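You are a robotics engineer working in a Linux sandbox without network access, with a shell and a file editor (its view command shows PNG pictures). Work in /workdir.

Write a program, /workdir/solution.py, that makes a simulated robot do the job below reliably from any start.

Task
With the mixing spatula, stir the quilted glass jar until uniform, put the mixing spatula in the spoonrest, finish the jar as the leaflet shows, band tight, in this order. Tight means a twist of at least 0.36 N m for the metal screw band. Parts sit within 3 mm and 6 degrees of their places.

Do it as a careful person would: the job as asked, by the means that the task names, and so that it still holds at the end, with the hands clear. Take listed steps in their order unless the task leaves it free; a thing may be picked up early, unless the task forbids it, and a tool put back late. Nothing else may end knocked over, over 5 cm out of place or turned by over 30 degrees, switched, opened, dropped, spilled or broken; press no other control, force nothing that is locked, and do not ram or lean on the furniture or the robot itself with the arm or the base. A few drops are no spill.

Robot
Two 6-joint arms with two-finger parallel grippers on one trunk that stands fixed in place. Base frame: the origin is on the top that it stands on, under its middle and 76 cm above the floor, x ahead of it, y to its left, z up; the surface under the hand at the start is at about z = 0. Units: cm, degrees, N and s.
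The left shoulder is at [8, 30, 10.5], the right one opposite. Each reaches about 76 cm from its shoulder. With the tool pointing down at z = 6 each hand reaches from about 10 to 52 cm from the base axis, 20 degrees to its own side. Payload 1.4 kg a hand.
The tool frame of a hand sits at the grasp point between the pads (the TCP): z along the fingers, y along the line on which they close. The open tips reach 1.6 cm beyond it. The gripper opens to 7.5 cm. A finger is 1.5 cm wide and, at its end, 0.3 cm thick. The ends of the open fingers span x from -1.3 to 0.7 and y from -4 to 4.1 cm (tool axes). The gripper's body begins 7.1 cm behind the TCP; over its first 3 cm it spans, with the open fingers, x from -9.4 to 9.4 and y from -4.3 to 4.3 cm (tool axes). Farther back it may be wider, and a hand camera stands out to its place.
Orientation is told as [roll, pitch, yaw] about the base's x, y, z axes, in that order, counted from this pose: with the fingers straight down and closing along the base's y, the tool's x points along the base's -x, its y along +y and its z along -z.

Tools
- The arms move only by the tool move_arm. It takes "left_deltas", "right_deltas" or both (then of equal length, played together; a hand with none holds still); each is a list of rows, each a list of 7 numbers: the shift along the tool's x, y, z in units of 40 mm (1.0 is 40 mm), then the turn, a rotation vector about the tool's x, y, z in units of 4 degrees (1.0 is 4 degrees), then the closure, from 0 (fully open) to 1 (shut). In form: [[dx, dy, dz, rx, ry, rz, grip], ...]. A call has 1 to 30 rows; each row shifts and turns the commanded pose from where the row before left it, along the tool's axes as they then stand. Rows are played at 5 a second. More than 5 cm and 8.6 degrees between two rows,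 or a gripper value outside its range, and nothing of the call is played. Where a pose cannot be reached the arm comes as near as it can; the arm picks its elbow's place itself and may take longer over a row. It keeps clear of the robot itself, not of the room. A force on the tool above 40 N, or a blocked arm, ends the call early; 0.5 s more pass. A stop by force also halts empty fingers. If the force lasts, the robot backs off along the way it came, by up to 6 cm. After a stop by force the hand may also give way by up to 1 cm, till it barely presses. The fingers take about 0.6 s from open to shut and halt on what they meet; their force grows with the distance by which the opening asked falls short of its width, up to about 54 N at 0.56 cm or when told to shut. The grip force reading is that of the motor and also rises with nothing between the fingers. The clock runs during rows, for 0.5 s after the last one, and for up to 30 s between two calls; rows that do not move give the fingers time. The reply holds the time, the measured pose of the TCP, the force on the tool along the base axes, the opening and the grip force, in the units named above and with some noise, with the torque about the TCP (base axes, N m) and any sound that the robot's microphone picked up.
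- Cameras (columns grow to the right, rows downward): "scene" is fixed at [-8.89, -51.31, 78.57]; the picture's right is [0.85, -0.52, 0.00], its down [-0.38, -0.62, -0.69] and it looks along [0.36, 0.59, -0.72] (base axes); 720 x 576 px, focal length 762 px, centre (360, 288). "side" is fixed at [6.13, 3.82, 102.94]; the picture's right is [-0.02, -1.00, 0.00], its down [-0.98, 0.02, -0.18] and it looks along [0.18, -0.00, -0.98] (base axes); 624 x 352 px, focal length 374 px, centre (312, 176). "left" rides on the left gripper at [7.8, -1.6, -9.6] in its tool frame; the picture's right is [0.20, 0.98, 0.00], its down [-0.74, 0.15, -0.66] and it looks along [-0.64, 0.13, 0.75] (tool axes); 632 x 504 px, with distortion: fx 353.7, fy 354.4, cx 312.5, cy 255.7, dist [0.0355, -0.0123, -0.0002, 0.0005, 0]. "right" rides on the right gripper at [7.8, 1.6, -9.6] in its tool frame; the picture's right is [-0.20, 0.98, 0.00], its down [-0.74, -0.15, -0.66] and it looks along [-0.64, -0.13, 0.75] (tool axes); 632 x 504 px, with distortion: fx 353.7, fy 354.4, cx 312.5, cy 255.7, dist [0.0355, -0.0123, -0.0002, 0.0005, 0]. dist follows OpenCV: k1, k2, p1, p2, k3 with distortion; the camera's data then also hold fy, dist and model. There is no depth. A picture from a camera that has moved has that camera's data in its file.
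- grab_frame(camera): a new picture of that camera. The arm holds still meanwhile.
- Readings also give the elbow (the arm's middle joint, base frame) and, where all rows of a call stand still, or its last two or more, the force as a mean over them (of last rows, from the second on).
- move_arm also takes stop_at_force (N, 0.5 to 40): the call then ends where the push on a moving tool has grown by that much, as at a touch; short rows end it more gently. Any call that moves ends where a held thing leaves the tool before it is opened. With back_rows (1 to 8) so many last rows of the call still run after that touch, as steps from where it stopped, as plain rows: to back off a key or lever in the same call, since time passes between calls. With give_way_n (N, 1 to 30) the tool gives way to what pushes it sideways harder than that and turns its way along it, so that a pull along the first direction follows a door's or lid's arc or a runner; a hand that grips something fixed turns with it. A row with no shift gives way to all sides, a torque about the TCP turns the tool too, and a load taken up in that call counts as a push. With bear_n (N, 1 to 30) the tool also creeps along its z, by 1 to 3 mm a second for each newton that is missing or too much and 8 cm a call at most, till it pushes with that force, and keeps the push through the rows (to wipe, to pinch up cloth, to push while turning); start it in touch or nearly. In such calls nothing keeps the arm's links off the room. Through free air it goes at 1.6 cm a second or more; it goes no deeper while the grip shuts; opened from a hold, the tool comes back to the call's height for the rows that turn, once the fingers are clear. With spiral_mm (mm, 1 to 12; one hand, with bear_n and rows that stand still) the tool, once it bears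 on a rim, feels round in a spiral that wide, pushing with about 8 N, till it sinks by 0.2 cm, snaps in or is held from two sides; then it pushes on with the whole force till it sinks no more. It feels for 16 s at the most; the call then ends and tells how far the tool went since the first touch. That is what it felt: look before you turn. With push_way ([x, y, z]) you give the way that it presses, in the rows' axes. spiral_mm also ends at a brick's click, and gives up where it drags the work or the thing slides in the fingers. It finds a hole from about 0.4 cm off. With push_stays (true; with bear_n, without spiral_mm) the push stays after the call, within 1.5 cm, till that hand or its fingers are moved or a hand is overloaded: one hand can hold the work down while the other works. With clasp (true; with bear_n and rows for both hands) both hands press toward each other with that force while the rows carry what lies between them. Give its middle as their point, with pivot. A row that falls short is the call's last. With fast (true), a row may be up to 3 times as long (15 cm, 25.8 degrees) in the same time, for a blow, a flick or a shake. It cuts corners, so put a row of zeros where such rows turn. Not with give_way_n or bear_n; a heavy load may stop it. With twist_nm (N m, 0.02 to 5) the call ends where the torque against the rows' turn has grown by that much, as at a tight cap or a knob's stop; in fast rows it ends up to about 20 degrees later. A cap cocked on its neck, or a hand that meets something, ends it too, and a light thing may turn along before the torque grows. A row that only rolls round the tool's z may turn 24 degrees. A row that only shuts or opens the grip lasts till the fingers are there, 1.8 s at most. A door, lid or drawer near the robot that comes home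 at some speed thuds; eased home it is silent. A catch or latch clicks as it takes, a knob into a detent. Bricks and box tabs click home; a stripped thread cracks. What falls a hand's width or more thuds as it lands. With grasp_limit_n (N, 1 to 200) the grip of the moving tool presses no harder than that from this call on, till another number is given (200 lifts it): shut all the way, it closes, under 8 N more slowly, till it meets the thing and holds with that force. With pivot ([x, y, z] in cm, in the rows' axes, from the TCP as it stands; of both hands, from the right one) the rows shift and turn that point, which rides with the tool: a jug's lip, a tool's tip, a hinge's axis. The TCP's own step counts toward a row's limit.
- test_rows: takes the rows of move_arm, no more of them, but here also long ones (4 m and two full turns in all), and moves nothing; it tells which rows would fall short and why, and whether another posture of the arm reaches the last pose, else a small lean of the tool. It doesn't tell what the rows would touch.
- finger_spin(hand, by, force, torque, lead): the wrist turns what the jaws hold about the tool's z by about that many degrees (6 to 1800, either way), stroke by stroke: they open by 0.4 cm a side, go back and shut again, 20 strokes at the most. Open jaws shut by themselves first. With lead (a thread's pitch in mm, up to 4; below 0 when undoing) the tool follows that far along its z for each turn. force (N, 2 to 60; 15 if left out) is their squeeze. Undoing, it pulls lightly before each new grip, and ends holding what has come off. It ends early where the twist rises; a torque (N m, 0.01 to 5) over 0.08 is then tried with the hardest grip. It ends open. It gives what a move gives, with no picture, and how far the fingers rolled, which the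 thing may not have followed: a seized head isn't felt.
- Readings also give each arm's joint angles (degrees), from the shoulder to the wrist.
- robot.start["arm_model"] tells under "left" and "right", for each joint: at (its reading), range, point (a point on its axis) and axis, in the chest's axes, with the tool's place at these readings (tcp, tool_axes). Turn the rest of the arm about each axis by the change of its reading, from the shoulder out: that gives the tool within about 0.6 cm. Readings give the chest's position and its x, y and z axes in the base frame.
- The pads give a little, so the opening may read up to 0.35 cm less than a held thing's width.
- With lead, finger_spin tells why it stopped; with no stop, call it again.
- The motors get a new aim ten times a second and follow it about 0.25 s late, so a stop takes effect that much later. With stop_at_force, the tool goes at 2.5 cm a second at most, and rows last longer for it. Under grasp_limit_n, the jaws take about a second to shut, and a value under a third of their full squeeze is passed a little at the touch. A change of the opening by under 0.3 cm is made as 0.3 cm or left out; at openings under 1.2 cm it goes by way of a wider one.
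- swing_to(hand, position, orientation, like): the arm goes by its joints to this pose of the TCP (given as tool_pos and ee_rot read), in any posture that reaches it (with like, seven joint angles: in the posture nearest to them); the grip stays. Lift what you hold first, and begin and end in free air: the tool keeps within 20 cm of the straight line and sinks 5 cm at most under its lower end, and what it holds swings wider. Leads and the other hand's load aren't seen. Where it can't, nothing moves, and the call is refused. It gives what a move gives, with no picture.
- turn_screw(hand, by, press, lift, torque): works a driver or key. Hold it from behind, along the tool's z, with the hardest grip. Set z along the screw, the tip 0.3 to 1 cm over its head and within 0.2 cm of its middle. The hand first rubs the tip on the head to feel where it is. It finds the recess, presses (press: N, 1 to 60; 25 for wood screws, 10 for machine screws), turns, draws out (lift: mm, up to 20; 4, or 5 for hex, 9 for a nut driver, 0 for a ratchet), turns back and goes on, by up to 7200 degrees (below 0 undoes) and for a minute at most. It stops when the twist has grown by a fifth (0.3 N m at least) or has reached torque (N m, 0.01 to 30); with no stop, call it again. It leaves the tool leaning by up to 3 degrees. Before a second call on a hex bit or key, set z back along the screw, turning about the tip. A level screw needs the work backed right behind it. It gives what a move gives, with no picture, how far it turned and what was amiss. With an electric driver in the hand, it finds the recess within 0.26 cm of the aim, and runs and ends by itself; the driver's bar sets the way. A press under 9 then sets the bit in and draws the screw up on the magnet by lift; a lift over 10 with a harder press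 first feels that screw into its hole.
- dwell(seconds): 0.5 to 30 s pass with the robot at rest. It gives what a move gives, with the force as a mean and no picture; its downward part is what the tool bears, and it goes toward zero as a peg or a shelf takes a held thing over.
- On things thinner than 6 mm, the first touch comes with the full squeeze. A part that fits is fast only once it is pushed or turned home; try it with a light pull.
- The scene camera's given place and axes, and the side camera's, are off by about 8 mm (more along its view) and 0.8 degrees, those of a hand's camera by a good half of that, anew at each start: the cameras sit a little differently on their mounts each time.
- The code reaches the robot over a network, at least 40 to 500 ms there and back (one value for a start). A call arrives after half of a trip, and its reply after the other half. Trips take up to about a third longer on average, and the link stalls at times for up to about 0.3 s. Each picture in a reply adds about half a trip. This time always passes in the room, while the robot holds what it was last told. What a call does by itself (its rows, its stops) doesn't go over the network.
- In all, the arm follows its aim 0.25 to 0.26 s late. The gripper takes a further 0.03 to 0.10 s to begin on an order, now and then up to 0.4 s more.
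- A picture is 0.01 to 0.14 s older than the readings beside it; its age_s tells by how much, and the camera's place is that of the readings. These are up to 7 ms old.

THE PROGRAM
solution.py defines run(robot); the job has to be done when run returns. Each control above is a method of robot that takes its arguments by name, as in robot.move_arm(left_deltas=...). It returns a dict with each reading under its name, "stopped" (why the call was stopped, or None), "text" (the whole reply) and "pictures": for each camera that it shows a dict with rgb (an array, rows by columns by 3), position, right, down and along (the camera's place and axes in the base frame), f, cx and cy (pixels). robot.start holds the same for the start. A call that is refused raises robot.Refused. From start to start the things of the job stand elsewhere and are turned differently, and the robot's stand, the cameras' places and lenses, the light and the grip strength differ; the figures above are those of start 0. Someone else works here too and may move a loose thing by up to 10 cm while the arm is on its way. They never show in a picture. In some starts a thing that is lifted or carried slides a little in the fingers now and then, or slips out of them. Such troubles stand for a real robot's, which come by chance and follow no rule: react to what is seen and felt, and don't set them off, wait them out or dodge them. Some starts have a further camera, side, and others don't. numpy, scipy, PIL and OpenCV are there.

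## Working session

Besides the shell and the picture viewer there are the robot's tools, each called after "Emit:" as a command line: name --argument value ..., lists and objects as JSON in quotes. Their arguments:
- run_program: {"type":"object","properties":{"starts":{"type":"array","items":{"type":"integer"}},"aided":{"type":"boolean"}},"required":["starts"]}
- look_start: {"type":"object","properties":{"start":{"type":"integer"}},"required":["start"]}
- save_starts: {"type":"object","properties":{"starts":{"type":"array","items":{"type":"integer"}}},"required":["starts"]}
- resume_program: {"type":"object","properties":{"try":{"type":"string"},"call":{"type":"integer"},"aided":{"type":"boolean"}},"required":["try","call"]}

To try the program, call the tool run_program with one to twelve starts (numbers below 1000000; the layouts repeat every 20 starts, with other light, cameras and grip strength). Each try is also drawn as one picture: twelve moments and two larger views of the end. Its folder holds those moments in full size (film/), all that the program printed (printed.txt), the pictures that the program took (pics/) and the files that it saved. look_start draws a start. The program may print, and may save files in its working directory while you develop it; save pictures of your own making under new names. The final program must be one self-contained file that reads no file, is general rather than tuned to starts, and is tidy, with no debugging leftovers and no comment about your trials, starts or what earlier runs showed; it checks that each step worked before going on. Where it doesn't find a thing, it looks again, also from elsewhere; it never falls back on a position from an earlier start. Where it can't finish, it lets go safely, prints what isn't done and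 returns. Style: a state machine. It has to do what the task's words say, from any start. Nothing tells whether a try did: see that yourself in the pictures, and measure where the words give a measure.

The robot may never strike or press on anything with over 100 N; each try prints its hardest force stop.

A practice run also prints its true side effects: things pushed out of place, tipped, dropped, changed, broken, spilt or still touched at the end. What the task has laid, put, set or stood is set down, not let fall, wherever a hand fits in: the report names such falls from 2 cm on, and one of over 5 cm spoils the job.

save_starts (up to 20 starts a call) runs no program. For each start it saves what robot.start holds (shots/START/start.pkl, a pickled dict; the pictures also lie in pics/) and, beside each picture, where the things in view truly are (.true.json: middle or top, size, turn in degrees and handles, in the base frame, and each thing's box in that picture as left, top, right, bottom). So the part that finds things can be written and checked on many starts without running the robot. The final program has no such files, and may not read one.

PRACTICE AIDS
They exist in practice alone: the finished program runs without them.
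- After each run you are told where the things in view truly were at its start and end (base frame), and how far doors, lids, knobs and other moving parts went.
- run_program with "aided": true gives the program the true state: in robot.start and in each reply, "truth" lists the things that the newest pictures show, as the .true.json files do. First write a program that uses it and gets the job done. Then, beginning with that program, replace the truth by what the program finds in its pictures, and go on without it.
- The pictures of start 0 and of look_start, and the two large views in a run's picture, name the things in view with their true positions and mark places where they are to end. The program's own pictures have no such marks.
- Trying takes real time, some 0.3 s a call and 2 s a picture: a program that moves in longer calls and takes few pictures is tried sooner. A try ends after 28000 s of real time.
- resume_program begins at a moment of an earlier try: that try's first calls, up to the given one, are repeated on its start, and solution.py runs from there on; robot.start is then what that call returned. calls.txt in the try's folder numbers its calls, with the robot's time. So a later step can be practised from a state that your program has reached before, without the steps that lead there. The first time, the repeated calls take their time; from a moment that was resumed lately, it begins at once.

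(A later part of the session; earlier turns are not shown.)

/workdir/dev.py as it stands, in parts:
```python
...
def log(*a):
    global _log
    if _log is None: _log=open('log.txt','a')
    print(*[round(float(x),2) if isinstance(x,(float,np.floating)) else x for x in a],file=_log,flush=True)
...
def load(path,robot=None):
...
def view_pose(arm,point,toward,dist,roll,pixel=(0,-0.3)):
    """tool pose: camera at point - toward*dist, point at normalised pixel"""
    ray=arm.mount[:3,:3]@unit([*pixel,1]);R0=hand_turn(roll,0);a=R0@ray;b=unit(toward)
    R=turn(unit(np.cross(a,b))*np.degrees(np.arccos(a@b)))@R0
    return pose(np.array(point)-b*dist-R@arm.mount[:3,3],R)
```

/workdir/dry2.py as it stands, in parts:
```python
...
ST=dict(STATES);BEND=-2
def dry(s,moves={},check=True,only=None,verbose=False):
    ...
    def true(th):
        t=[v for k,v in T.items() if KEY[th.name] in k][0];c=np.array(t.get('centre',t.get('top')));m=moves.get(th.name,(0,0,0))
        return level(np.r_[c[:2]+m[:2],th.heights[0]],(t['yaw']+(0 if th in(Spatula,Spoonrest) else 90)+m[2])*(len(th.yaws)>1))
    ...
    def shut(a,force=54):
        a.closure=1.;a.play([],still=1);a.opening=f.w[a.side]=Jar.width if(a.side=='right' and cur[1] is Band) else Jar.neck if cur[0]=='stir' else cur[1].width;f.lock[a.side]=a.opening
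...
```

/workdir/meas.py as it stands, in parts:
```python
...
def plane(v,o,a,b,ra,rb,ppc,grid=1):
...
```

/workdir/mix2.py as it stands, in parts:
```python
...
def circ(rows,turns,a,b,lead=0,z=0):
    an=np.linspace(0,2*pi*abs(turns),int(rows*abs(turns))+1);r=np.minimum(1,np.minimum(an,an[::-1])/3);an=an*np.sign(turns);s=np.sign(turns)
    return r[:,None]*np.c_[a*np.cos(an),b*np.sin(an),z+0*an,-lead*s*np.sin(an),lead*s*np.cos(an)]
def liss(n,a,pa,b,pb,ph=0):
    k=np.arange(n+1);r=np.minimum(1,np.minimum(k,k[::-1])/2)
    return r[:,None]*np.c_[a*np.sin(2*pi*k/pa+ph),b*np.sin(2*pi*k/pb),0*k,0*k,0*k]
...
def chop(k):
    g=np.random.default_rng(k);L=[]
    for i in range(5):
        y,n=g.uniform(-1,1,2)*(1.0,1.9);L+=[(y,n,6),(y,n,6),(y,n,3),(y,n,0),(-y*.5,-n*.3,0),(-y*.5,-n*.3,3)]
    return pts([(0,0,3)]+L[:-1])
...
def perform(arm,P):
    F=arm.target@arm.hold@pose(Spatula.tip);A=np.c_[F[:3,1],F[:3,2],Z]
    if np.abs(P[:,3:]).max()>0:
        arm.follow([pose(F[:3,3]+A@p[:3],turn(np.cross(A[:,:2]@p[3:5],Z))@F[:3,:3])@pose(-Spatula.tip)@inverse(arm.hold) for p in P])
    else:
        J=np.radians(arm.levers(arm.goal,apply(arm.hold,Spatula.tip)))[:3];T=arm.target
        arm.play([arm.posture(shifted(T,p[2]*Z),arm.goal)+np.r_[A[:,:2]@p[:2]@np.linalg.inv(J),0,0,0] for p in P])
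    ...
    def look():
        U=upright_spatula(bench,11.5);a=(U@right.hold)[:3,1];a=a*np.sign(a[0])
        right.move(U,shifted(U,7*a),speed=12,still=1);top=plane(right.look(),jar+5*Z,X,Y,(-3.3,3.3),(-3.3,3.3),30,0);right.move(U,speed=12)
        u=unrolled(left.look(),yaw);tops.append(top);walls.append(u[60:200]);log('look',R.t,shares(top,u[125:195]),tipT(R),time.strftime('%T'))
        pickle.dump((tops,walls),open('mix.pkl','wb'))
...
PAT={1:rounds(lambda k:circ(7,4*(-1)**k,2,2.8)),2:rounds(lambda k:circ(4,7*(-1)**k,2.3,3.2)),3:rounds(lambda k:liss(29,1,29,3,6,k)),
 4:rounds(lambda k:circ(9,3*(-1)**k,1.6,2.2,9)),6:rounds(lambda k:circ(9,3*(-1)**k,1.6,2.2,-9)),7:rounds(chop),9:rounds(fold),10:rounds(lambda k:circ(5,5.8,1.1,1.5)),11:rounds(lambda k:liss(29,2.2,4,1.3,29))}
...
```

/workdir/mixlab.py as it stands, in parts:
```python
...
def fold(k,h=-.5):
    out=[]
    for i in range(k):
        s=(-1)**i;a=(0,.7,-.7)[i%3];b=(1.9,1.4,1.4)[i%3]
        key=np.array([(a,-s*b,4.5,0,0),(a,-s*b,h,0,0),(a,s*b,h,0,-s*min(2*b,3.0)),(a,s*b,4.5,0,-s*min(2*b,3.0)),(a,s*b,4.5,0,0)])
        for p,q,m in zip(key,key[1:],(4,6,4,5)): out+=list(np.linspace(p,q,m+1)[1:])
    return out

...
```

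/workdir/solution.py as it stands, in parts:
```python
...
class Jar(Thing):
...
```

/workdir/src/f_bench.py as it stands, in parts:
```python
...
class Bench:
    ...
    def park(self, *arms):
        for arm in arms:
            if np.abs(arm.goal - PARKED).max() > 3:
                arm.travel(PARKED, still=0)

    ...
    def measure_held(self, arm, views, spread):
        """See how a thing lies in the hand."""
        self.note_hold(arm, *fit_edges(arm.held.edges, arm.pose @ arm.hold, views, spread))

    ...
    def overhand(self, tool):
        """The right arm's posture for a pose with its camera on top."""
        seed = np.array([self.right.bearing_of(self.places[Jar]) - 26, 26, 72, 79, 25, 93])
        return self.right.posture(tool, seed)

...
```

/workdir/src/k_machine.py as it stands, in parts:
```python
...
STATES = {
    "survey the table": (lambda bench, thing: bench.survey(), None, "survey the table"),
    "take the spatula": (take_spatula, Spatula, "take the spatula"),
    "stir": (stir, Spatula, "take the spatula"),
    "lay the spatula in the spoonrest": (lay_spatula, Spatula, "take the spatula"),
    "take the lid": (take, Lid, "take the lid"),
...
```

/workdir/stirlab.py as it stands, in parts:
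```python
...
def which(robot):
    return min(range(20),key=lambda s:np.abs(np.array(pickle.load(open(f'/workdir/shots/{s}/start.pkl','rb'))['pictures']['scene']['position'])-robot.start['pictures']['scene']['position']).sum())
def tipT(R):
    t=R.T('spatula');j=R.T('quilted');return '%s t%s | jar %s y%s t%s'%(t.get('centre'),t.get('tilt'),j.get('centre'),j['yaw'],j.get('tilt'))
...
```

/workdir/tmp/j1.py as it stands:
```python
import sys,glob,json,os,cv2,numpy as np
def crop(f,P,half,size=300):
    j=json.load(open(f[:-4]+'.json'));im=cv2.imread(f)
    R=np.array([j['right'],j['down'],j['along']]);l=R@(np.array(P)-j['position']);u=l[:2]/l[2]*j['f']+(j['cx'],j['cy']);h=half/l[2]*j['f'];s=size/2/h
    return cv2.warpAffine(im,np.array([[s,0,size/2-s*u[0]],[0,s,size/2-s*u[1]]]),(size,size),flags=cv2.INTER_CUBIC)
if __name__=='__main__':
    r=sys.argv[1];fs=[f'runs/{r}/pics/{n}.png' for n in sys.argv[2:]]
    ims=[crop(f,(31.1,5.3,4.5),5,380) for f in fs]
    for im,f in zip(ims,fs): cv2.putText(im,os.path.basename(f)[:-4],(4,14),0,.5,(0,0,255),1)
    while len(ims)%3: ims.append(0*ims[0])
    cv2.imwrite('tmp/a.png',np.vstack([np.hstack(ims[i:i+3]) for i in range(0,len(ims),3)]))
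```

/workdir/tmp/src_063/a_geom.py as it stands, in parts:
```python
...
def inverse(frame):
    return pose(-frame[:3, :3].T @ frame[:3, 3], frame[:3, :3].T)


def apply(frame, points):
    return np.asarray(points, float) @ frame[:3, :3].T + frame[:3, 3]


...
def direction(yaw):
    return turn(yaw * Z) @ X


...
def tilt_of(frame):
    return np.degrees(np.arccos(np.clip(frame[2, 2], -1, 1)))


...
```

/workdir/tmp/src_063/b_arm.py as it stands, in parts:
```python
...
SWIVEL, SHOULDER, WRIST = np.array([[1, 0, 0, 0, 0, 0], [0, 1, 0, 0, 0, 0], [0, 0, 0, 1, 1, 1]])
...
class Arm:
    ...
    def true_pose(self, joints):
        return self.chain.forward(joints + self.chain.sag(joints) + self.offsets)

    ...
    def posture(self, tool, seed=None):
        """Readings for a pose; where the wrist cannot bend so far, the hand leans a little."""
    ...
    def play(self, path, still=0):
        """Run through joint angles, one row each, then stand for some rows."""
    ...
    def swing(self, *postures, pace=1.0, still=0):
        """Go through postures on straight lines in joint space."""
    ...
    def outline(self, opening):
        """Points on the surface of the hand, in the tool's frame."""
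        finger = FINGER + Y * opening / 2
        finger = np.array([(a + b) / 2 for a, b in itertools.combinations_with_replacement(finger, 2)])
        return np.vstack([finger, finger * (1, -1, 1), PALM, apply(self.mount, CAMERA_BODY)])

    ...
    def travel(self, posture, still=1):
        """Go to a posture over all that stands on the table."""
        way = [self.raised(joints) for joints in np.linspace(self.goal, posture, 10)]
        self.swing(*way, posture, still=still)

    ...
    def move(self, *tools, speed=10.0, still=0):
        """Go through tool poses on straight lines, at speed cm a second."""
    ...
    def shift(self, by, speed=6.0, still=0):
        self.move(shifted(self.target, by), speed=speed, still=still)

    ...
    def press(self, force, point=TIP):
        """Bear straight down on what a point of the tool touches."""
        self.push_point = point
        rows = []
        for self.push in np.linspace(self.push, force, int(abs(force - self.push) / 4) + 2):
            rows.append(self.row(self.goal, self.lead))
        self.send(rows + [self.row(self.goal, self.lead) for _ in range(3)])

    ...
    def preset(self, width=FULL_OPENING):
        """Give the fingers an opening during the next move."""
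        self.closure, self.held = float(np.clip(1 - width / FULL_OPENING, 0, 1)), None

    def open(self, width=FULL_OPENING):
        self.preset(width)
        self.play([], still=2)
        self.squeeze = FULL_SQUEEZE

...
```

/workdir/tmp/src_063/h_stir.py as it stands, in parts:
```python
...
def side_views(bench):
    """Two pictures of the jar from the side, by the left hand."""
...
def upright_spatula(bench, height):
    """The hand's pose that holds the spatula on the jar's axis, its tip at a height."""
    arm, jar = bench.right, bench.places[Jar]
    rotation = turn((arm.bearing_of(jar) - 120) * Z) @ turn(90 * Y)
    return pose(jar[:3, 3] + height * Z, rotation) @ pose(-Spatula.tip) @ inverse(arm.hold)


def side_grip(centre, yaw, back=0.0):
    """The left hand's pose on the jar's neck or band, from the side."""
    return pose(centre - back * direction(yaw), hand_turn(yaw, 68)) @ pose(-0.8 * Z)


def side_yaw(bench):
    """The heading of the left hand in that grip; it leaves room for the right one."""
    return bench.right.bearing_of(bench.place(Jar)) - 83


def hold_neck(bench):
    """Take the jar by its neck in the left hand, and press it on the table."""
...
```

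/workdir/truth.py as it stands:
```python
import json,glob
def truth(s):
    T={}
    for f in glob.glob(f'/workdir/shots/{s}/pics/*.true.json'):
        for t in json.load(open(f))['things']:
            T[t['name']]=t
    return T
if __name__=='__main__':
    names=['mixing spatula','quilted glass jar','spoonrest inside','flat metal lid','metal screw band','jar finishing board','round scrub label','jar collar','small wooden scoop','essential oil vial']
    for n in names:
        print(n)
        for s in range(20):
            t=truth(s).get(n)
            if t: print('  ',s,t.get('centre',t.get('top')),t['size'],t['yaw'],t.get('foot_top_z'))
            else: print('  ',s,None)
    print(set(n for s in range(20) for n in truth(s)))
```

```bash
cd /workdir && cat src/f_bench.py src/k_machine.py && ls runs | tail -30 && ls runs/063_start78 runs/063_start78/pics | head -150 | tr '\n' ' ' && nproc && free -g
```

```text
# ---------------------------------------------------------------- the bench

# Postures in which a hand's camera sees the table from many sides.
LOOKOUTS = {
    "left": [(0, -10, 95, 75, 90, -30), (-5, -30, 110, 75, 90, -90), (25, -25, 110, 80, 115, -95),
             (40, 0, 110, 80, 135, -80), (40, -5, 95, 80, 115, -100), (80, -25, 125, 75, 140, -95),
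             (35, -20, 105, 82, 90, 0), (-5, -10, 115, 75, 45, 50), (0, -25, 120, 80, 45, 80),
             (5, -20, 100, 75, 65, 60), (10, 10, 85, 80, 65, 90), (25, -15, 120, 30, 70, 100),
             (45, -5, 90, 80, 75, 85), (40, -15, 95, 75, 95, 95)],
    "right": [(0, -10, 95, 75, 90, -30), (-5, -30, 110, 75, 90, -90), (50, -10, 115, 55, 125, -100),
              (55, 10, 75, 80, 105, -100), (75, -5, 105, 75, 135, -95), (60, -15, 105, 80, 120, -75),
              (35, -20, 105, 82, 90, 0), (40, 0, 90, 80, 65, 80), (15, 15, 90, 80, 40, 65),
              (20, 0, 110, 70, 45, 90), (-5, -15, 115, 70, 40, 85), (10, -20, 125, 35, 40, 75),
              (25, -25, 120, 65, 50, 85), (5, -30, 110, 80, 60, 70)]}


class Bench:
    """The robot and what it knows of the things before it."""

    def __init__(self, robot):
        self.rig = Rig(robot)
        self.left, self.right = self.arms = self.rig.left, self.rig.right
        self.places = {Mast: pose()}         # where each thing was last seen
        self.origins = {}                    # where each thing was picked up
        self.clutter = np.zeros((0, 3))      # where other things stand
        self.table = 0.0                     # the table's height under the jar
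        self.crown = Jar                     # the part by which the jar is best measured
        self.rounds, self.blends = 0, []     # rounds of stirring, and the look after each
        self.axis = None                     # where the jar stood before the lid hid its rim
        self.proud, self.twist = 0.0, 0.0    # how high the band stands over its seat, and how tight
        self.crease = None                   # the pose of the label's crease in the hand
        self.tries = 0                       # how often the present step has failed
        self.flaws = []                      # what went wrong and cannot be mended

    def arm_for(self, thing):
        return self.right if thing in (Spatula, Spoonrest) else self.left

    def park(self, *arms):
        for arm in arms:
            if np.abs(arm.goal - PARKED).max() > 3:
                arm.travel(PARKED, still=0)

    def look_round(self, arm, postures):
        views = []
        arm.preset()
        for posture in postures:
            arm.swing(posture, still=2)
            views.append(arm.look())
        arm.swing(PARKED)
        return views

    def survey(self):
        """Calibrate both arms on the scene and find what stands in it."""
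        self.park(*self.arms)
        views_of = {arm: self.look_round(arm, LOOKOUTS[arm.side]) for arm in self.arms}
        calibrate(self.arms, views_of)
        require(min(arm.support for arm in self.arms) > 150, "the pictures do not fit together")
        survey = Survey(views_of[self.left] + views_of[self.right])
        self.clutter = survey.covered()
        for thing in THINGS:
            frame = survey.find(thing)
            if frame is not None:
                self.places[thing] = frame
        for thing, frame in self.places.items():
            self.clutter = self.clutter[thing.distance(frame, self.clutter) > 2.5]
        self.table = self.place(Jar)[2, 3]

    def place(self, thing):
        """Where a thing is; if that is not known, the free hands look for it from all sides."""
        arms = sorted(self.arms, key=lambda arm: arm is not self.arm_for(thing))
        views = []
        for arm, first in itertools.product(arms, (0, 1)):
            if thing not in self.places and not arm.held:
                self.park(*self.arms)
                views += self.look_round(arm, LOOKOUTS[arm.side][first::2])
                frame = Survey(views).find(self.crown if thing is Jar else thing, thing is Jar)
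                if frame is not None:
                    self.places[thing] = self.foot(frame) if thing is Jar else frame
        require(thing in self.places, f"the {thing.name} is nowhere to be seen")
        return self.places[thing]

    def foot(self, crown):
        """The pose of the jar under its crown."""
        return shifted(crown, (self.table - crown[2, 3]) * Z)

    def measure(self, thing, views, doubt=0.35, beside=(), height_doubt=0.25):
        """Find a thing anew near where it was; if it is not there, it counts as lost."""
        spread = (doubt, doubt, height_doubt, 0, 0, 4 * (len(thing.yaws) > 1))
        frame, share = locate([*thing.edges, *beside], self.places.pop(thing), views, spread)
        require(share > thing.least, f"the {thing.name} is no longer where it was")
        self.places[thing] = frame
        return frame

    def measure_jar(self, views):
        """Measure the jar by its crown, and give the crown's pose."""
        self.places[self.crown] = shifted(self.places.pop(Jar), (self.crown.seat + self.proud) * Z)
        frame = self.measure(self.crown, views, height_doubt=0.15 + 0.1 * (self.crown is Jar))
        self.places[Jar] = self.foot(frame)
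        return frame

    def measure_held(self, arm, views, spread):
        """See how a thing lies in the hand."""
        self.note_hold(arm, *fit_edges(arm.held.edges, arm.pose @ arm.hold, views, spread))

    @staticmethod
    def note_hold(arm, frame, share):
        if share > arm.held.least:
            arm.hold = inverse(arm.pose) @ frame
        shift, angle = gap(arm.hold @ arm.held.grasp, pose())
        arm.askew = share <= arm.held.least or shift > 1.2 or angle > 9
        require(not arm.askew, f"the {arm.held.name} does not lie in the hand as it should")

    def room_for(self, arm, thing, tool):
        """How near a hand that takes a thing comes to the known things, and to the others."""
        hand = apply(tool, arm.outline(thing.room))
        known = min(other.distance(place, hand).min()
                    for other, place in self.places.items() if other not in (thing, Board, Spoonrest))
        low = hand[hand[:, 2] < HEADROOM, None, :2]
        return known, np.linalg.norm(low - self.clutter[:, :2], axis=2).min(initial=np.inf)

    def best_grasp(self, arm, thing, grasps):
        """Of some grasps and a thing's equal turns, choose those that leave the hand most room."""
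        def merit(choice):
            tool = choice[0] @ choice[1]
            known, unknown = self.room_for(arm, thing, tool)
            joints = arm.margin(tool, shifted(tool, 3 * Z))
            if joints < 1:
                return -np.inf
            camera = apart(tool @ arm.mount, pose(arm.base))
            askew = abs(wrap(heading(-tool[:3, 0]) - arm.bearing_of(tool)))
            return (2 * min(known, 2) + min(unknown, 3) + min(joints, 10) / 5
                    + min(camera, 15) / 2 - askew / 150)

        frames = [self.places[thing] @ level(0, angle) for angle in thing.turns]
        for frame, grasp in sorted(itertools.product(frames, grasps), key=merit, reverse=True):
            if merit((frame, grasp)) > -np.inf and arm.may_go(shifted(frame @ grasp, 3 * Z), frame @ grasp):
                self.places[thing] = frame
                return grasp
        raise StepFailed(f"the {arm.side} hand cannot get at the {thing.name}")

    def overhand(self, tool):
        """The right arm's posture for a pose with its camera on top."""
        seed = np.array([self.right.bearing_of(self.places[Jar]) - 26, 26, 72, 79, 25, 93])
        return self.right.posture(tool, seed)

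    def watch(self):
        """Bring the right hand's camera to where it overlooks the top of the jar."""
        arm, jar = self.right, self.place(Jar)
        rotation = hand_turn(arm.bearing_of(jar) - 137, -70)
        sight = arm.mount[:3, 3] + 28.5 * arm.mount[:3, :3] @ unit((0, -0.38, 1))
        tool = pose(jar[:3, 3] + 11.5 * Z - rotation @ sight, rotation)
        if gap(arm.target, tool)[0] > 2:
            arm.travel(self.overhand(tool))
            arm.open()

    def both_views(self):
        """The crown's pose for the left hand, and both hands' pictures, made to agree on it."""
        own, other = self.left.look(), self.right.look()
        seen = self.measure_jar([other])
        crown = self.measure_jar([own])
        error = crown[:3, 3] - seen[:3, 3]
        other.camera, other.tool = shifted(other.camera, error), shifted(other.tool, error)
        return shifted(seen, error), [own, other]


# ---------------------------------------------------------------- the state machine

TRIES = 4

# state: (step, its thing, the state to go to if it fails); if it works, the next one follows.
STATES = {
    "survey the table": (lambda bench, thing: bench.survey(), None, "survey the table"),
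    "take the spatula": (take_spatula, Spatula, "take the spatula"),
    "stir": (stir, Spatula, "take the spatula"),
    "lay the spatula in the spoonrest": (lay_spatula, Spatula, "take the spatula"),
    "take the lid": (take, Lid, "take the lid"),
    "lay the lid on": (lay_lid, Lid, "take the lid"),
    "centre the lid": (centre_lid, Lid, "centre the lid"),
    "take the band": (take, Band, "take the band"),
    "start the band": (start_band, Band, "centre the lid"),
    "tighten the band": (tighten_band, Band, "tighten the band"),
    "take the label": (take_label, Label, "take the label"),
    "stick the label on": (stick_label, Label, "take the label"),
    "smooth the label": (smooth_label, Label, "smooth the label"),
    "take the collar": (take, Collar, "take the collar"),
    "fit the collar": (fit_collar, Collar, "take the collar"),
    "seat the collar": (seat_collar, Collar, "seat the collar"),
    "take the scoop": (take, Scoop, "take the scoop"),
    "stand the scoop in its ear": (stand_in_ear, Scoop, "take the scoop"),
    "take the vial": (take, Vial, "take the vial"),
    "stand the vial in its ear": (stand_in_ear, Vial, "take the vial"),
}
ORDER = [*STATES, "done"]


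def attempt(action, *arguments):
    """Whether an action worked; if not, say why."""
    try:
        action(*arguments)
    except StepFailed as failure:
        print(f"  {failure}")
        return False
    return True


def work(bench, state):
    """Run the states from one on; gives the state at which it ends."""
    failures = dict.fromkeys(STATES, 0)
    while state != "done":
        step, thing, fallback = STATES[state]
        bench.tries = failures[state]
        if attempt(step, bench, thing):
            state = ORDER[ORDER.index(state) + 1]
            continue
        for arm in bench.arms:
            attempt(back_away, arm)
        failures[state] += 1
        if failures[state] == TRIES:
            break
        state = fallback
    return state


def finish(bench, state):
    for arm in bench.arms:
        if arm.held:
            attempt(put_back, bench, arm)
        attempt(bench.park, arm)
    undone = bench.flaws + ORDER[ORDER.index(state):-1]
    print("Not done: " + "; ".join(undone) if undone else "The jar is finished.")


def run(robot):
    bench = Bench(robot)
    finish(bench, work(bench, ORDER[0]))
061_start62
061_start63
061_start64
061_start65
061_start66
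061_start67
061_start68
061_start69
061_start70
061_start71
062_start33
062_start40
062_start57
062_start61
062_start63
062_start65
062_start66
062_start68
063_start72
063_start73
063_start74
063_start75
063_start76
063_start77
063_start78
063_start79
063_start80
063_start81
063_start82
063_start83
runs/063_start78: calls.txt film film.png pics printed.txt solution.py  runs/063_start78/pics: 000_left.json 000_left.png 000_right.json 000_right.png 000_scene.json 000_scene.png 000_side.json 000_side.png 007_left.json 007_left.png 010_left.json 010_left.png 012_left.json 012_left.png 014_left.json 014_left.png 017_left.json 017_left.png 019_left.json 019_left.png 023_left.json 023_left.png 025_left.json 025_left.png 028_left.json 028_left.png 030_left.json 030_left.png 033_left.json 033_left.png 035_left.json 035_left.png 038_left.json 038_left.png 040_left.json 040_left.png 044_right.json 044_right.png 047_right.json 047_right.png 049_right.json 049_right.png 052_right.json 052_right.png 054_right.json 054_right.png 057_right.json 057_right.png 059_right.json 059_right.png 062_right.json 062_right.png 065_right.json 065_right.png 067_right.json 067_right.png 069_right.json 069_right.png 072_right.json 072_right.png 074_right.json 074_right.png 076_right.json 076_right.png 083_right.json 083_right.png 085_right.json 085_right.png 095_left.json 095_left.png 098_left.json 098_left.png 105_left.json 105_left.png 114_left.json 114_left.png 124_left.json 124_left.png 133_left.json 133_left.png 143_right.json 143_right.png 151_right.json 151_right.png 155_left.json 155_left.png 157_left.json 157_left.png 165_left.json 165_left.png 174_left.json 174_left.png 176_left.json 176_left.png 186_left.json 186_left.png 189_left.json 189_left.png 199_left.json 199_left.png 203_left.json 203_left.png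 205_left.json 205_left.png 212_left.json 212_left.png 224_left.json 224_left.png 228_right.json 228_right.png 310_left.json 310_left.png 319_left.json 319_left.png 323_right.json 323_right.png 325_left.json 325_left.png 326_right.json 326_right.png 329_left.json 329_left.png 330_right.json 330_right.png 333_left.json 333_left.png 334_right.json 334_right.png 369_right.json 369_right.png 373_left.json 373_left.png 375_left.json 375_left.png 382_left.json 382_left.png 392_left.json 392_left.png 400_left.json 400_left.png 403_left.json 2
               total        used        free      shared  buff/cache   available
Mem:               3           0           3           0           0           3
Swap:              0           0           0
```

View /workdir/start0/pics/000_scene.png

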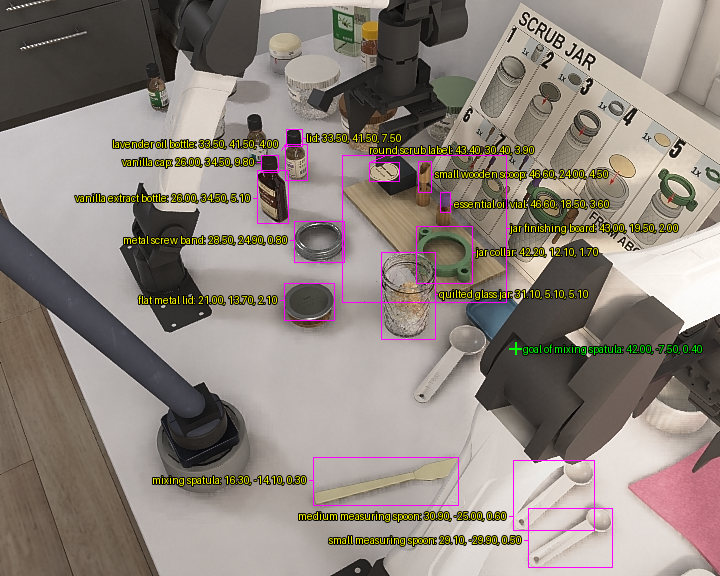

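```bash
cd /workdir && python tmp/j1.py 063_start78 095_left 098_left 105_left 133_left 165_left 174_left 186_left 199_left 228_right; cat src/g_take.py | head -70; python - <<'P'
import json
t=json.load(open('/workdir/shots/0/pics/000_scene.true.json'))
print([ (x['name']) for x in (t if isinstance(t,list) else t.get('things',t))])
print([x for x in (t if isinstance(t,list) else t.get('things',t)) if 'quilted' in x['name']])
P
```

```text
# ---------------------------------------------------------------- taking and letting go

def over(arm, tool, height):
    """The pose that high over another, or as high as the arm can hold it."""
    while height > 2 and arm.margin(shifted(tool, height * Z)) < 2:
        height -= 1
    return shifted(tool, height * Z)


def pick_up(bench, thing, grasps):
    """Grip a thing after two closer looks at it, and lift it."""
    arm = bench.arm_for(thing)
    bench.place(thing)
    grasp = bench.best_grasp(arm, thing, grasps)
    entry = pose(thing.entry * X) @ grasp
    beside = SLEEVE if thing in (Scoop, Vial) else ()
    arm.preset(thing.room)
    arm.travel(arm.posture(over(arm, bench.places[thing] @ entry, 7)))
    place = bench.measure(thing, [arm.look()], 0.45, beside)
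    arm.move(shifted(place @ entry, 2 * Z), speed=6, still=1)
    place = bench.measure(thing, [arm.look()], 0.2, beside)
    short = arm.land(place @ entry, 1.7)
    require(short < 0.8, f"the fingers did not get down beside the {thing.name}")
    if thing.entry:
        arm.move(place @ grasp, speed=3, still=1)
    arm.shut(thing.squeeze)
    require(abs(arm.opening - thing.width) < 0.3, f"the fingers missed the {thing.name}")
    hold = inverse(arm.pose) @ place
    off_centre = (hold @ grasp)[1, 3]
    arm.held, arm.hold, bench.origins[thing] = thing, shifted(hold, -off_centre * Y), place
    arm.askew = False
    del bench.places[thing]
    arm.move(over(arm, arm.target, 4), speed=4)


def take(bench, thing):
    """Have a thing in the hand; one that has turned in the fingers is set down and taken anew."""
    arm = bench.arm_for(thing)
    if arm.held and arm.askew:
        put_back(bench, arm)
    if not arm.held:
        pick_up(bench, thing, [thing.grasp])


def let_go(arm, width, lift):
    """Ease the push and the squeeze, so that nothing springs; then open and rise."""
    arm.press(0, arm.push_point)
    if arm.closure == 1 and arm.opening > 0.3:
        arm.shut(1)
    arm.open(width)
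    arm.shift(lift * Z, speed=4, still=1)


def set_down(bench, arm, place):
    """Lower what a hand holds onto a place, let go, and see that it lies there."""
    thing, tool = arm.held, place @ inverse(arm.hold)
    arm.land(shifted(tool, -0.3 * Z), 2)
    bench.places[thing] = place
    let_go(arm, thing.room, 3)
    return bench.measure(thing, [arm.look()])


def put_back(bench, arm):
    """Set what a hand holds down where it was taken."""
    place = bench.origins[arm.held]
    arm.travel(arm.posture(over(arm, place @ inverse(arm.hold), 5)))
    set_down(bench, arm, place)


def back_away(arm):
['mixing spatula', 'quilted glass jar', 'spoonrest inside', 'flat metal lid', 'round scrub label', 'jar collar', 'small wooden scoop', 'essential oil vial', 'metal screw band', 'jar finishing board', 'lid', 'vanilla cap', 'medium measuring spoon', 'small measuring spoon', 'lavender oil bottle', 'vanilla extract bottle']
[{'name': 'quilted glass jar', 'centre': [31.1, 5.1, 5.1], 'size': [6.6, 6.6, 10.1], 'yaw': -90.0, 'tilt': 0, 'foot_top_z': [0.0, 10.1], 'box': [381, 252, 435, 339]}]
```

View /workdir/tmp/a.png

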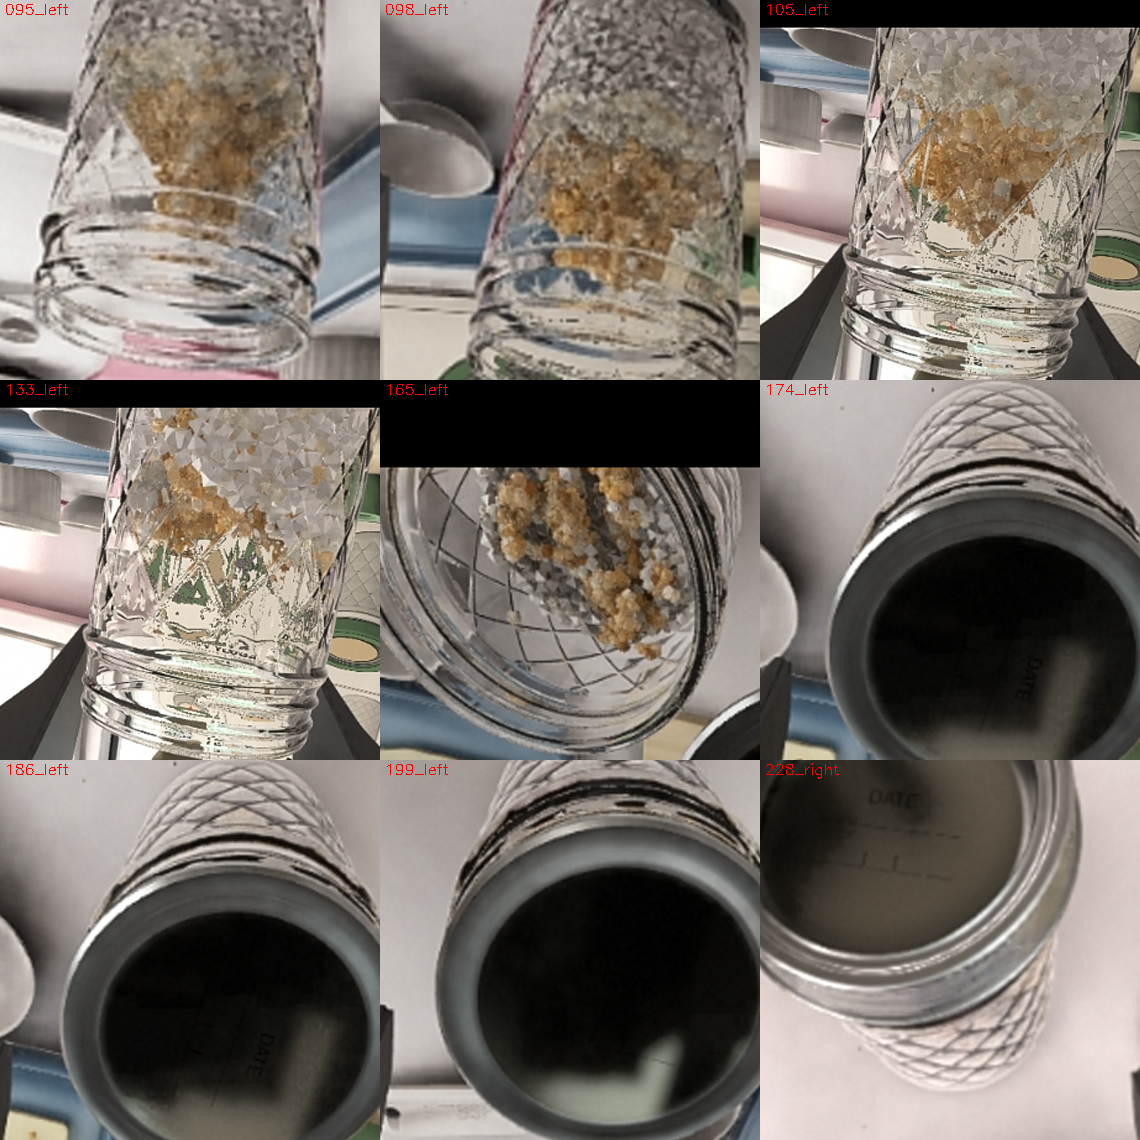

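```bash
cd /workdir && cat > pour.py <<'E'
from mix2 import *
POUR=np.array([[63,-22,137,-1,117,13],[71,-12,133,6,126,-18],[74,-1,132,9,131,-42],[77,6,129,9,134,-63],[80,12,124,7,135,-77],[83,19,119,5,138,-90],[86,27,111,4,143,-104],[89,39,93,24,156,-114]],float)
def keep(d): pickle.dump(d,open('pour.pkl','wb'))
def mix3(bench,rounds,out,tip=1.3):
    left,right=bench.arms;R=bench.rig.robot;yaw=side_yaw(bench)
    right.travel(bench.overhand(upright_spatula(bench,12)))
    bench.measure_held(right,side_views(bench),(0.4,0.3,0.5,0,4,2));hold_neck(bench)
    right.move(upright_spatula(bench,11),speed=5,still=1)
    out['walls']=[]
    for calls in rounds+[None]:
        v=left.look();out['walls'].append(v.rgb[:440,150:480][::-1,::-1].copy());keep(out);log('look',R.t,tipT(R),time.strftime('%T'))
        if calls is None: break
        bench.measure_held(right,[v],(0.25,0.05,0.1,0,4,0))
        right.move(upright_spatula(bench,11),upright_spatula(bench,tip),speed=8)
        for P in calls: P(bench) if callable(P) else perform(right,P)
        right.move(upright_spatula(bench,11),speed=8,still=1)
    left.press(0,left.push_point);left.open();left.shift(-5*direction(yaw))
def pour(bench,out):
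    L,A=bench.arms;jar=bench.places[Jar];R=bench.rig.robot
    bench.park(A);A.preset();L.preset()
    L.travel(L.posture(view_pose(L,jar[:3,3]+5*Z,-Z,20.5,60,(0,-.45))));out['top']=plane(L.look(),jar[:3,3]+5*Z,X,Y,(-3.6,3.6),(-3.6,3.6),55,0);keep(out)
    yaw=side_yaw(bench);neck=jar[:3,3]+9.3*Z
    L.travel(L.posture(side_grip(neck+6*Z,yaw,7)));L.move(side_grip(neck,yaw,4));L.move(side_grip(neck,yaw),speed=3);L.shut(54)
    A.swing((-25,-20,105,70,90,0))
    L.move(side_grip(neck+5*Z,yaw));L.swing(POUR[0]);L.swing(POUR[1]);out['tilts']=[]
    for q in POUR[2:]:
        L.play(np.linspace(L.goal,q,9)[1:])
        if len(out['tilts'])<3: out['tilts'].append(L.look().rgb[:440,100:530][::-1,::-1].copy())
        log('pour',R.t,tipT(R),time.strftime('%T'))
    L.play([],still=4);out['tilts'].append(L.look().rgb[:440,100:530][::-1,::-1].copy())
    L.swing(POUR[-1]-12*SHOULDER,POUR[3]-20*SHOULDER,POUR[0]-(50,0,0,0,0,0));out['strip']=[]
    for y in (-4,-12,-20):
        A.travel(A.posture(view_pose(A,np.array((24,y,0.)),-Z,18,0,(0,-.35))));v=A.look()
        out['strip'].append(plane(v,np.array((0,0,.5)),-Y,X,(-y-11,-y+11),(16,32),28,0));keep(out)
def main(robot,PAT,tip=1.3):
    s=which(robot);out={}
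    STATES['stir']=(lambda b,t:mix3(b,PAT[s],out,tip),Spatula,'lay the spatula in the spoonrest')
    STATES['take the lid']=(lambda b,t:pour(b,out),Lid,'lay the lid on')
    go(robot,until='lay the lid on',scene=False)
E
cat > /tmp/c.py <<'E'
import sys;sys.path.insert(0,'/workdir')
from pour import *
rig=load('006_start8/cal')['rig'];L=rig.left
G=side_grip(9.3*Z,0)
for q in POUR:
    J=L.true_pose(q)@inverse(G);print(J[:3,3],apply(J,10.1*Z),J[:3,2],round(tilt_of(J)),apply(L.true_pose(q),L.outline(6.6))[:,2].min().round(1))
E
python /tmp/c.py; cat dry2.py | head -80; python - <<'P'
import json
for s in range(20):
    t=json.load(open(f'/workdir/shots/{s}/pics/000_scene.true.json'));t=t if isinstance(t,list) else t.get('things',t)
    print(s,[(x['name'][:8],x.get('centre',x.get('top'))[:2]) for x in t if -32<x.get('centre',x.get('top'))[1]<0 and x.get('centre',x.get('top'))[0]<36])
P
```

```text
[28.41  0.73  6.87] [28.47  0.79 16.97] [0.01 0.01 1.  ] 0 10.3
[30.38  6.3   5.56] [27.41  0.62 13.36] [-0.29 -0.56  0.77] 39 9.6
[32.89  8.98  5.72] [27.57  1.07  9.05] [-0.53 -0.78  0.33] 71 5.3
[34.72  5.88  8.54] [27.42 -1.1   8.37] [-0.72 -0.69 -0.02] 91 5.3
[35.    0.12 10.46] [26.65 -5.23  8.56] [-0.83 -0.53 -0.19] 101 5.7
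[34.32 -5.39 11.76] [25.62 -8.97  8.1 ] [-0.86 -0.35 -0.36] 111 3.8
[ 32.74 -11.79  13.73] [ 24.38 -13.46   8.32] [-0.83 -0.16 -0.54] 122 2.7
[ 30.14 -17.58  16.33] [ 23.25 -16.54   9.02] [-0.68  0.1  -0.72] 136 2.9
"""oracle dry run: python dry2.py layout [thing dx dy]..."""
import sys
from dev import *
from truth import truth
from hands import hand,cKDTree
src=open('/workdir/dry.py').read();exec(src[src.index('class Fake'):src.index('os.makedirs')])
KEY={'jar':'quilted','lid':'flat metal','band':'screw band','label':'scrub label','collar':'collar','scoop':'scoop','vial':'vial','spatula':'spatula','spoonrest':'spoonrest','board':'board'}
ST=dict(STATES);BEND=-2
def dry(s,moves={},check=True,only=None,verbose=False):
    T=truth(s);f=Fake();b=Bench(f);cur=[None,None];worst={};where={}
    def true(th):
        t=[v for k,v in T.items() if KEY[th.name] in k][0];c=np.array(t.get('centre',t.get('top')));m=moves.get(th.name,(0,0,0))
        return level(np.r_[c[:2]+m[:2],th.heights[0]],(t['yaw']+(0 if th in(Spatula,Spoonrest) else 90)+m[2])*(len(th.yaws)>1))
    other=[(26,34.5,2.1,10.5),(33.5,41.5,1.7,8.2),(48.5,43.5,4.5,8),(-1,0,2.6,30),(0,0,5,6),(35.5,-2.7,2.2,1.8),(51.5,-23,4.5,5)]
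    def survey(s):
        s.park(*s.arms)
        for th in THINGS: s.places[th]=true(th)
        s.clutter=np.array([np.r_[x,y,0]+r*direction(a) for x,y,r,h in other for a in range(0,360,45)])
    Bench.survey=survey;core.fit_edges=lambda e,g,v,sp,*a,**k:(g,.9-(sp[4]==7)*abs(np.degrees(np.arcsin((inverse(v[0].tool)@g)[2,0]))-BEND)/900);core.tint=core.turned_by=lambda *a:0.;core.SWIRLS=(1,);core.ROUNDS=(1,1)
    def shut(a,force=54):
        a.closure=1.;a.play([],still=1);a.opening=f.w[a.side]=Jar.width if(a.side=='right' and cur[1] is Band) else Jar.neck if cur[0]=='stir' else cur[1].width;f.lock[a.side]=a.opening
    Arm.press=lambda a,*x:None;Arm.shut=shut;f.lock={};f.rows=0;ma=f.move_arm;rp=f.rep;f.tq=0
    def rep():
        for k in list(f.lock):
            if f.w[k]>f.lock[k]: del f.lock[k]
            else: f.w[k]=f.lock[k]
        r=rp()
        if len(f.lock)==2 and cur[1] is Band: f.tq+=1
        r['left_wrist_torque']=[0,0,1.2*(f.tq>32)];return r
    f.rep=rep;H={}
    def note(k,d):
        if d<worst.get((cur[0],k),9):
            worst[cur[0],k]=d;fr=sys._getframe()
            while '/src/' not in fr.f_code.co_filename or 'b_arm' in fr.f_code.co_filename: fr=fr.f_back
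            where[cur[0],k]='@%s:%d'%(fr.f_code.co_name,fr.f_lineno)+(' %s %s %s %s'%(b.left.true_pose(f.q['left'])[:3,3].round(),f.q['left'].round(),b.right.true_pose(f.q['right'])[:3,3].round(),f.q['right'].round()) if verbose else '')
    def move_arm(**kw):
        for k in('left','right'):
            for row in kw.get(k+'_deltas',[]):
                f.rep=lambda:None;ma(**{k+'_deltas':[row]});f.t-=.9;f.rep=rep
                note('joint',f.c[k].margin(f.q[k])/2)
                if not check: continue
                W={}
                for a in b.arms:
                    w=round(max(f.w[a.side],f.lock.get(a.side,0)))
                    if(a.side,w)not in H: H[a.side,w]=hand(a,w)[::5]
                    W[a.side]=apply(a.true_pose(f.q[a.side]),H[a.side,w])
                a=getattr(b,k);P=W[k]
                if a.held is Spatula: P=np.vstack([P,apply(a.true_pose(f.q[k])@a.hold,np.linspace(-Spatula.tip,Spatula.tip,18))])
                if np.linalg.norm(W['left'].mean(0)-W['right'].mean(0))<35: note('hands',cKDTree(W['left' if k=='right' else 'right']).query(P,distance_upper_bound=3)[0].min()-.5)
                for x,y,r,h in other: note('o%d'%y,np.hypot(np.maximum(np.hypot(P[:,0]-x,P[:,1]-y)-r,0),np.maximum(P[:,2]-h,0)).min())
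                for th,F in b.places.items():
                    if th is not cur[1] and th is not a.held and th not in(Board,Spoonrest) and(F[2,3]<8 or th in(Scoop,Vial)): note(th.name,th.distance(F,P).min())
                m=(P[:,1]>-12)&(P[:,1]<27)&(P[:,2]<27)
                if m.any(): note('leaf',((48.8+.58*P[m,2]-P[m,0])*.865).min())
        f.t+=.9;f.rows+=1;return rep()
    f.move_arm=move_arm
    def ws(n,g):
        def h(b,th):
            cur[:]=n,th
            if only and not any(o in n for o in only+('survey',)): return
            try: return g(b,th)
            except StepFailed as e: print('!!',n,e);raise KeyboardInterrupt
        return h
    for k,v in ST.items(): STATES[k]=(ws(k,v[0]),)+v[1:]
    try: work(b,ORDER[0]);cur[0]='end';b.park(*b.arms)
    except KeyboardInterrupt: pass
    print(s,moves,'t',round(f.t),'calls',f.rows,('\n' if verbose else '; ').join('%s/%s %.1f%s'%(k[0].replace(' the ',' ')[:14],k[1],v,where[k]) for k,v in worst.items() if v<1 and not(k[1]=='jar' and not k[0].startswith('take'))),flush=True)
if __name__=='__main__':
    for s in sys.argv[1:]: dry(int(s))
0 [('mixing s', [16.3, -14.1]), ('medium m', [30.9, -25.0]), ('small me', [29.1, -29.9])]
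1 [('mixing s', [25.9, -13.3]), ('medium m', [30.9, -25.0]), ('small me', [29.1, -29.9])]
2 [('mixing s', [17.6, -14.3]), ('medium m', [30.9, -25.0]), ('small me', [29.1, -29.9])]
3 [('mixing s', [28.2, -18.2]), ('medium m', [30.9, -25.0]), ('small me', [29.1, -29.9])]
4 [('mixing s', [27.0, -16.6]), ('medium m', [30.9, -25.0]), ('small me', [29.1, -29.9])]
5 [('mixing s', [17.8, -17.6]), ('medium m', [30.9, -25.0]), ('small me', [29.1, -29.9])]
6 [('mixing s', [26.5, -16.3]), ('medium m', [30.9, -25.0]), ('small me', [29.1, -29.9])]
7 [('mixing s', [19.8, -16.6]), ('medium m', [30.9, -25.0]), ('small me', [29.1, -29.9])]
8 [('mixing s', [24.7, -13.4]), ('medium m', [30.9, -25.0]), ('small me', [29.1, -29.9])]
9 [('mixing s', [25.7, -17.6]), ('medium m', [30.9, -25.0]), ('small me', [29.1, -29.9])]
10 [('mixing s', [16.6, -14.0]), ('medium m', [30.9, -25.0]), ('small me', [29.1, -29.9])]
11 [('mixing s', [24.7, -19.0]), ('medium m', [30.9, -25.0]), ('small me', [29.1, -29.9])]
12 [('mixing s', [15.8, -14.9]), ('medium m', [30.9, -25.0]), ('small me', [29.1, -29.9])]
13 [('mixing s', [25.8, -16.3]), ('medium m', [30.9, -25.0]), ('small me', [29.1, -29.9])]
14 [('mixing s', [14.2, -15.1]), ('medium m', [30.9, -25.0]), ('small me', [29.1, -29.9])]
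15 [('mixing s', [22.6, -16.6]), ('medium m', [30.9, -25.0]), ('small me', [29.1, -29.9])]
16 [('mixing s', [21.4, -16.1]), ('medium m', [30.9, -25.0]), ('small me', [29.1, -29.9])]
17 [('mixing s', [18.4, -19.3]), ('medium m', [30.9, -25.0]), ('small me', [29.1, -29.9])]
18 [('mixing s', [24.2, -15.8]), ('medium m', [30.9, -25.0]), ('small me', [29.1, -29.9])]
19 [('mixing s', [23.8, -18.1]), ('medium m', [30.9, -25.0]), ('small me', [29.1, -29.9])]
```

```bash
cd /workdir && cat > tmp/pour1.py <<'E'
import sys; sys.path.insert(0,'/workdir')
from pour import *
C=lambda k,z=0:circ(7,4*(-1)**k,1.9,2.7)+(0,0,z,0,0)
def pump(k):
    P=circ(7,4*(-1)**k,1.9,2.7);P[:,2]=2.2*(1-np.cos(np.linspace(0,2*pi*3,len(P))));return P
PAT={1:[],2:[[C(0)]],3:[[C(k) for k in range(4)]],4:[[C(k) for k in range(4)]]*3,
 6:[[chop(k) for k in range(4)],[chop(4),C(0),chop(5),C(1)]],7:[[fold(k) for k in range(4)]]*2,9:[[circ(4,7*(-1)**k,2.3,3.2) for k in range(4)]]*2,
 10:[[liss(29,1,29,3,6,k) for k in range(4)]]*2,11:[[pump(k) for k in range(4)]]*2,
 13:[[pts([(0,0,2),(0,0,3.2)]),C(0,3.2),C(1,3.2),C(0,2.2),C(1,2.2)],[C(0,1.2),C(1,1.2),C(0),C(1)]],
 15:[[circ(4,7*(-1)**k,1.0,1.3) for k in range(4)]]*2,
 16:[[circ(7,4,1.9,2.7) for k in range(4)]]*2}
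def run(robot): main(robot,PAT)
E
cp tmp/pour1.py solution.py; cat > /tmp/c.py <<'E'
import sys;sys.path.insert(0,'/workdir');sys.path.insert(0,'/workdir/tmp')
import os;os.makedirs('/tmp/dry',exist_ok=True);os.chdir('/tmp/dry')
import dry2,pour1,pour
from pour import *
for s in (13,11,7):
    out={}
    dry2.ST['stir']=(lambda b,t:mix3(b,pour1.PAT[s],out),Spatula,'stir')
    def p(b,t):
        pour.pour(b,out);raise KeyboardInterrupt
    dry2.ST['take the lid']=(p,Jar,'stir');Jar.width=6.6
    pour.tipT=lambda R:''
    dry2.dry(s)
E
python /tmp/c.py
```

```text
Traceback (most recent call last):
  File "/tmp/c.py", line 12, in <module>
    dry2.dry(s)
    ~~~~~~~~^^^
  File "/workdir/dry2.py", line 65, in dry
    try: work(b,ORDER[0]);cur[0]='end';b.park(*b.arms)
         ~~~~^^^^^^^^^^^^
  File "/workdir/src/k_machine.py", line 47, in work
    if attempt(step, bench, thing):
       ~~~~~~~^^^^^^^^^^^^^^^^^^^^
  File "/workdir/src/k_machine.py", line 34, in attempt
    action(*arguments)
    ~~~~~~^^^^^^^^^^^^
  File "/workdir/dry2.py", line 61, in h
    try: return g(b,th)
                ~^^^^^^
  File "/tmp/c.py", line 7, in <lambda>
    dry2.ST['stir']=(lambda b,t:mix3(b,pour1.PAT[s],out),Spatula,'stir')
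                                ~~~~^^^^^^^^^^^^^^^^^^^^
  File "/workdir/pour.py", line 11, in mix3
    v=left.look();out['walls'].append(v.rgb[:440,150:480][::-1,::-1].copy());keep(out);log('look',R.t,tipT(R),time.strftime('%T'))
                                                                                                      ~~~~^^^
  File "/workdir/stirlab.py", line 5, in tipT
    t=R.T('spatula');j=R.T('quilted');return '%s t%s | jar %s y%s t%s'%(t.get('centre'),t.get('tilt'),j.get('centre'),j['yaw'],j.get('tilt'))
      ^^^
AttributeError: 'Fake' object has no attribute 'T'. Did you mean: 't'?
```

```bash
cd /workdir && sed -i 's/^import dry2,pour1,pour/import dry2,pour1,pour as PM/; s/pour\.pour(/PM.pour(/; s/pour\.tipT/PM.tipT/' /tmp/c.py && python /tmp/c.py
```

```text
13 {} t 208 calls 61 stir/hands 0.1@attempt:34
11 {} t 208 calls 60 stir/hands -0.3@attempt:34
7 {} t 202 calls 59 stir/hands 0.4@attempt:34
```

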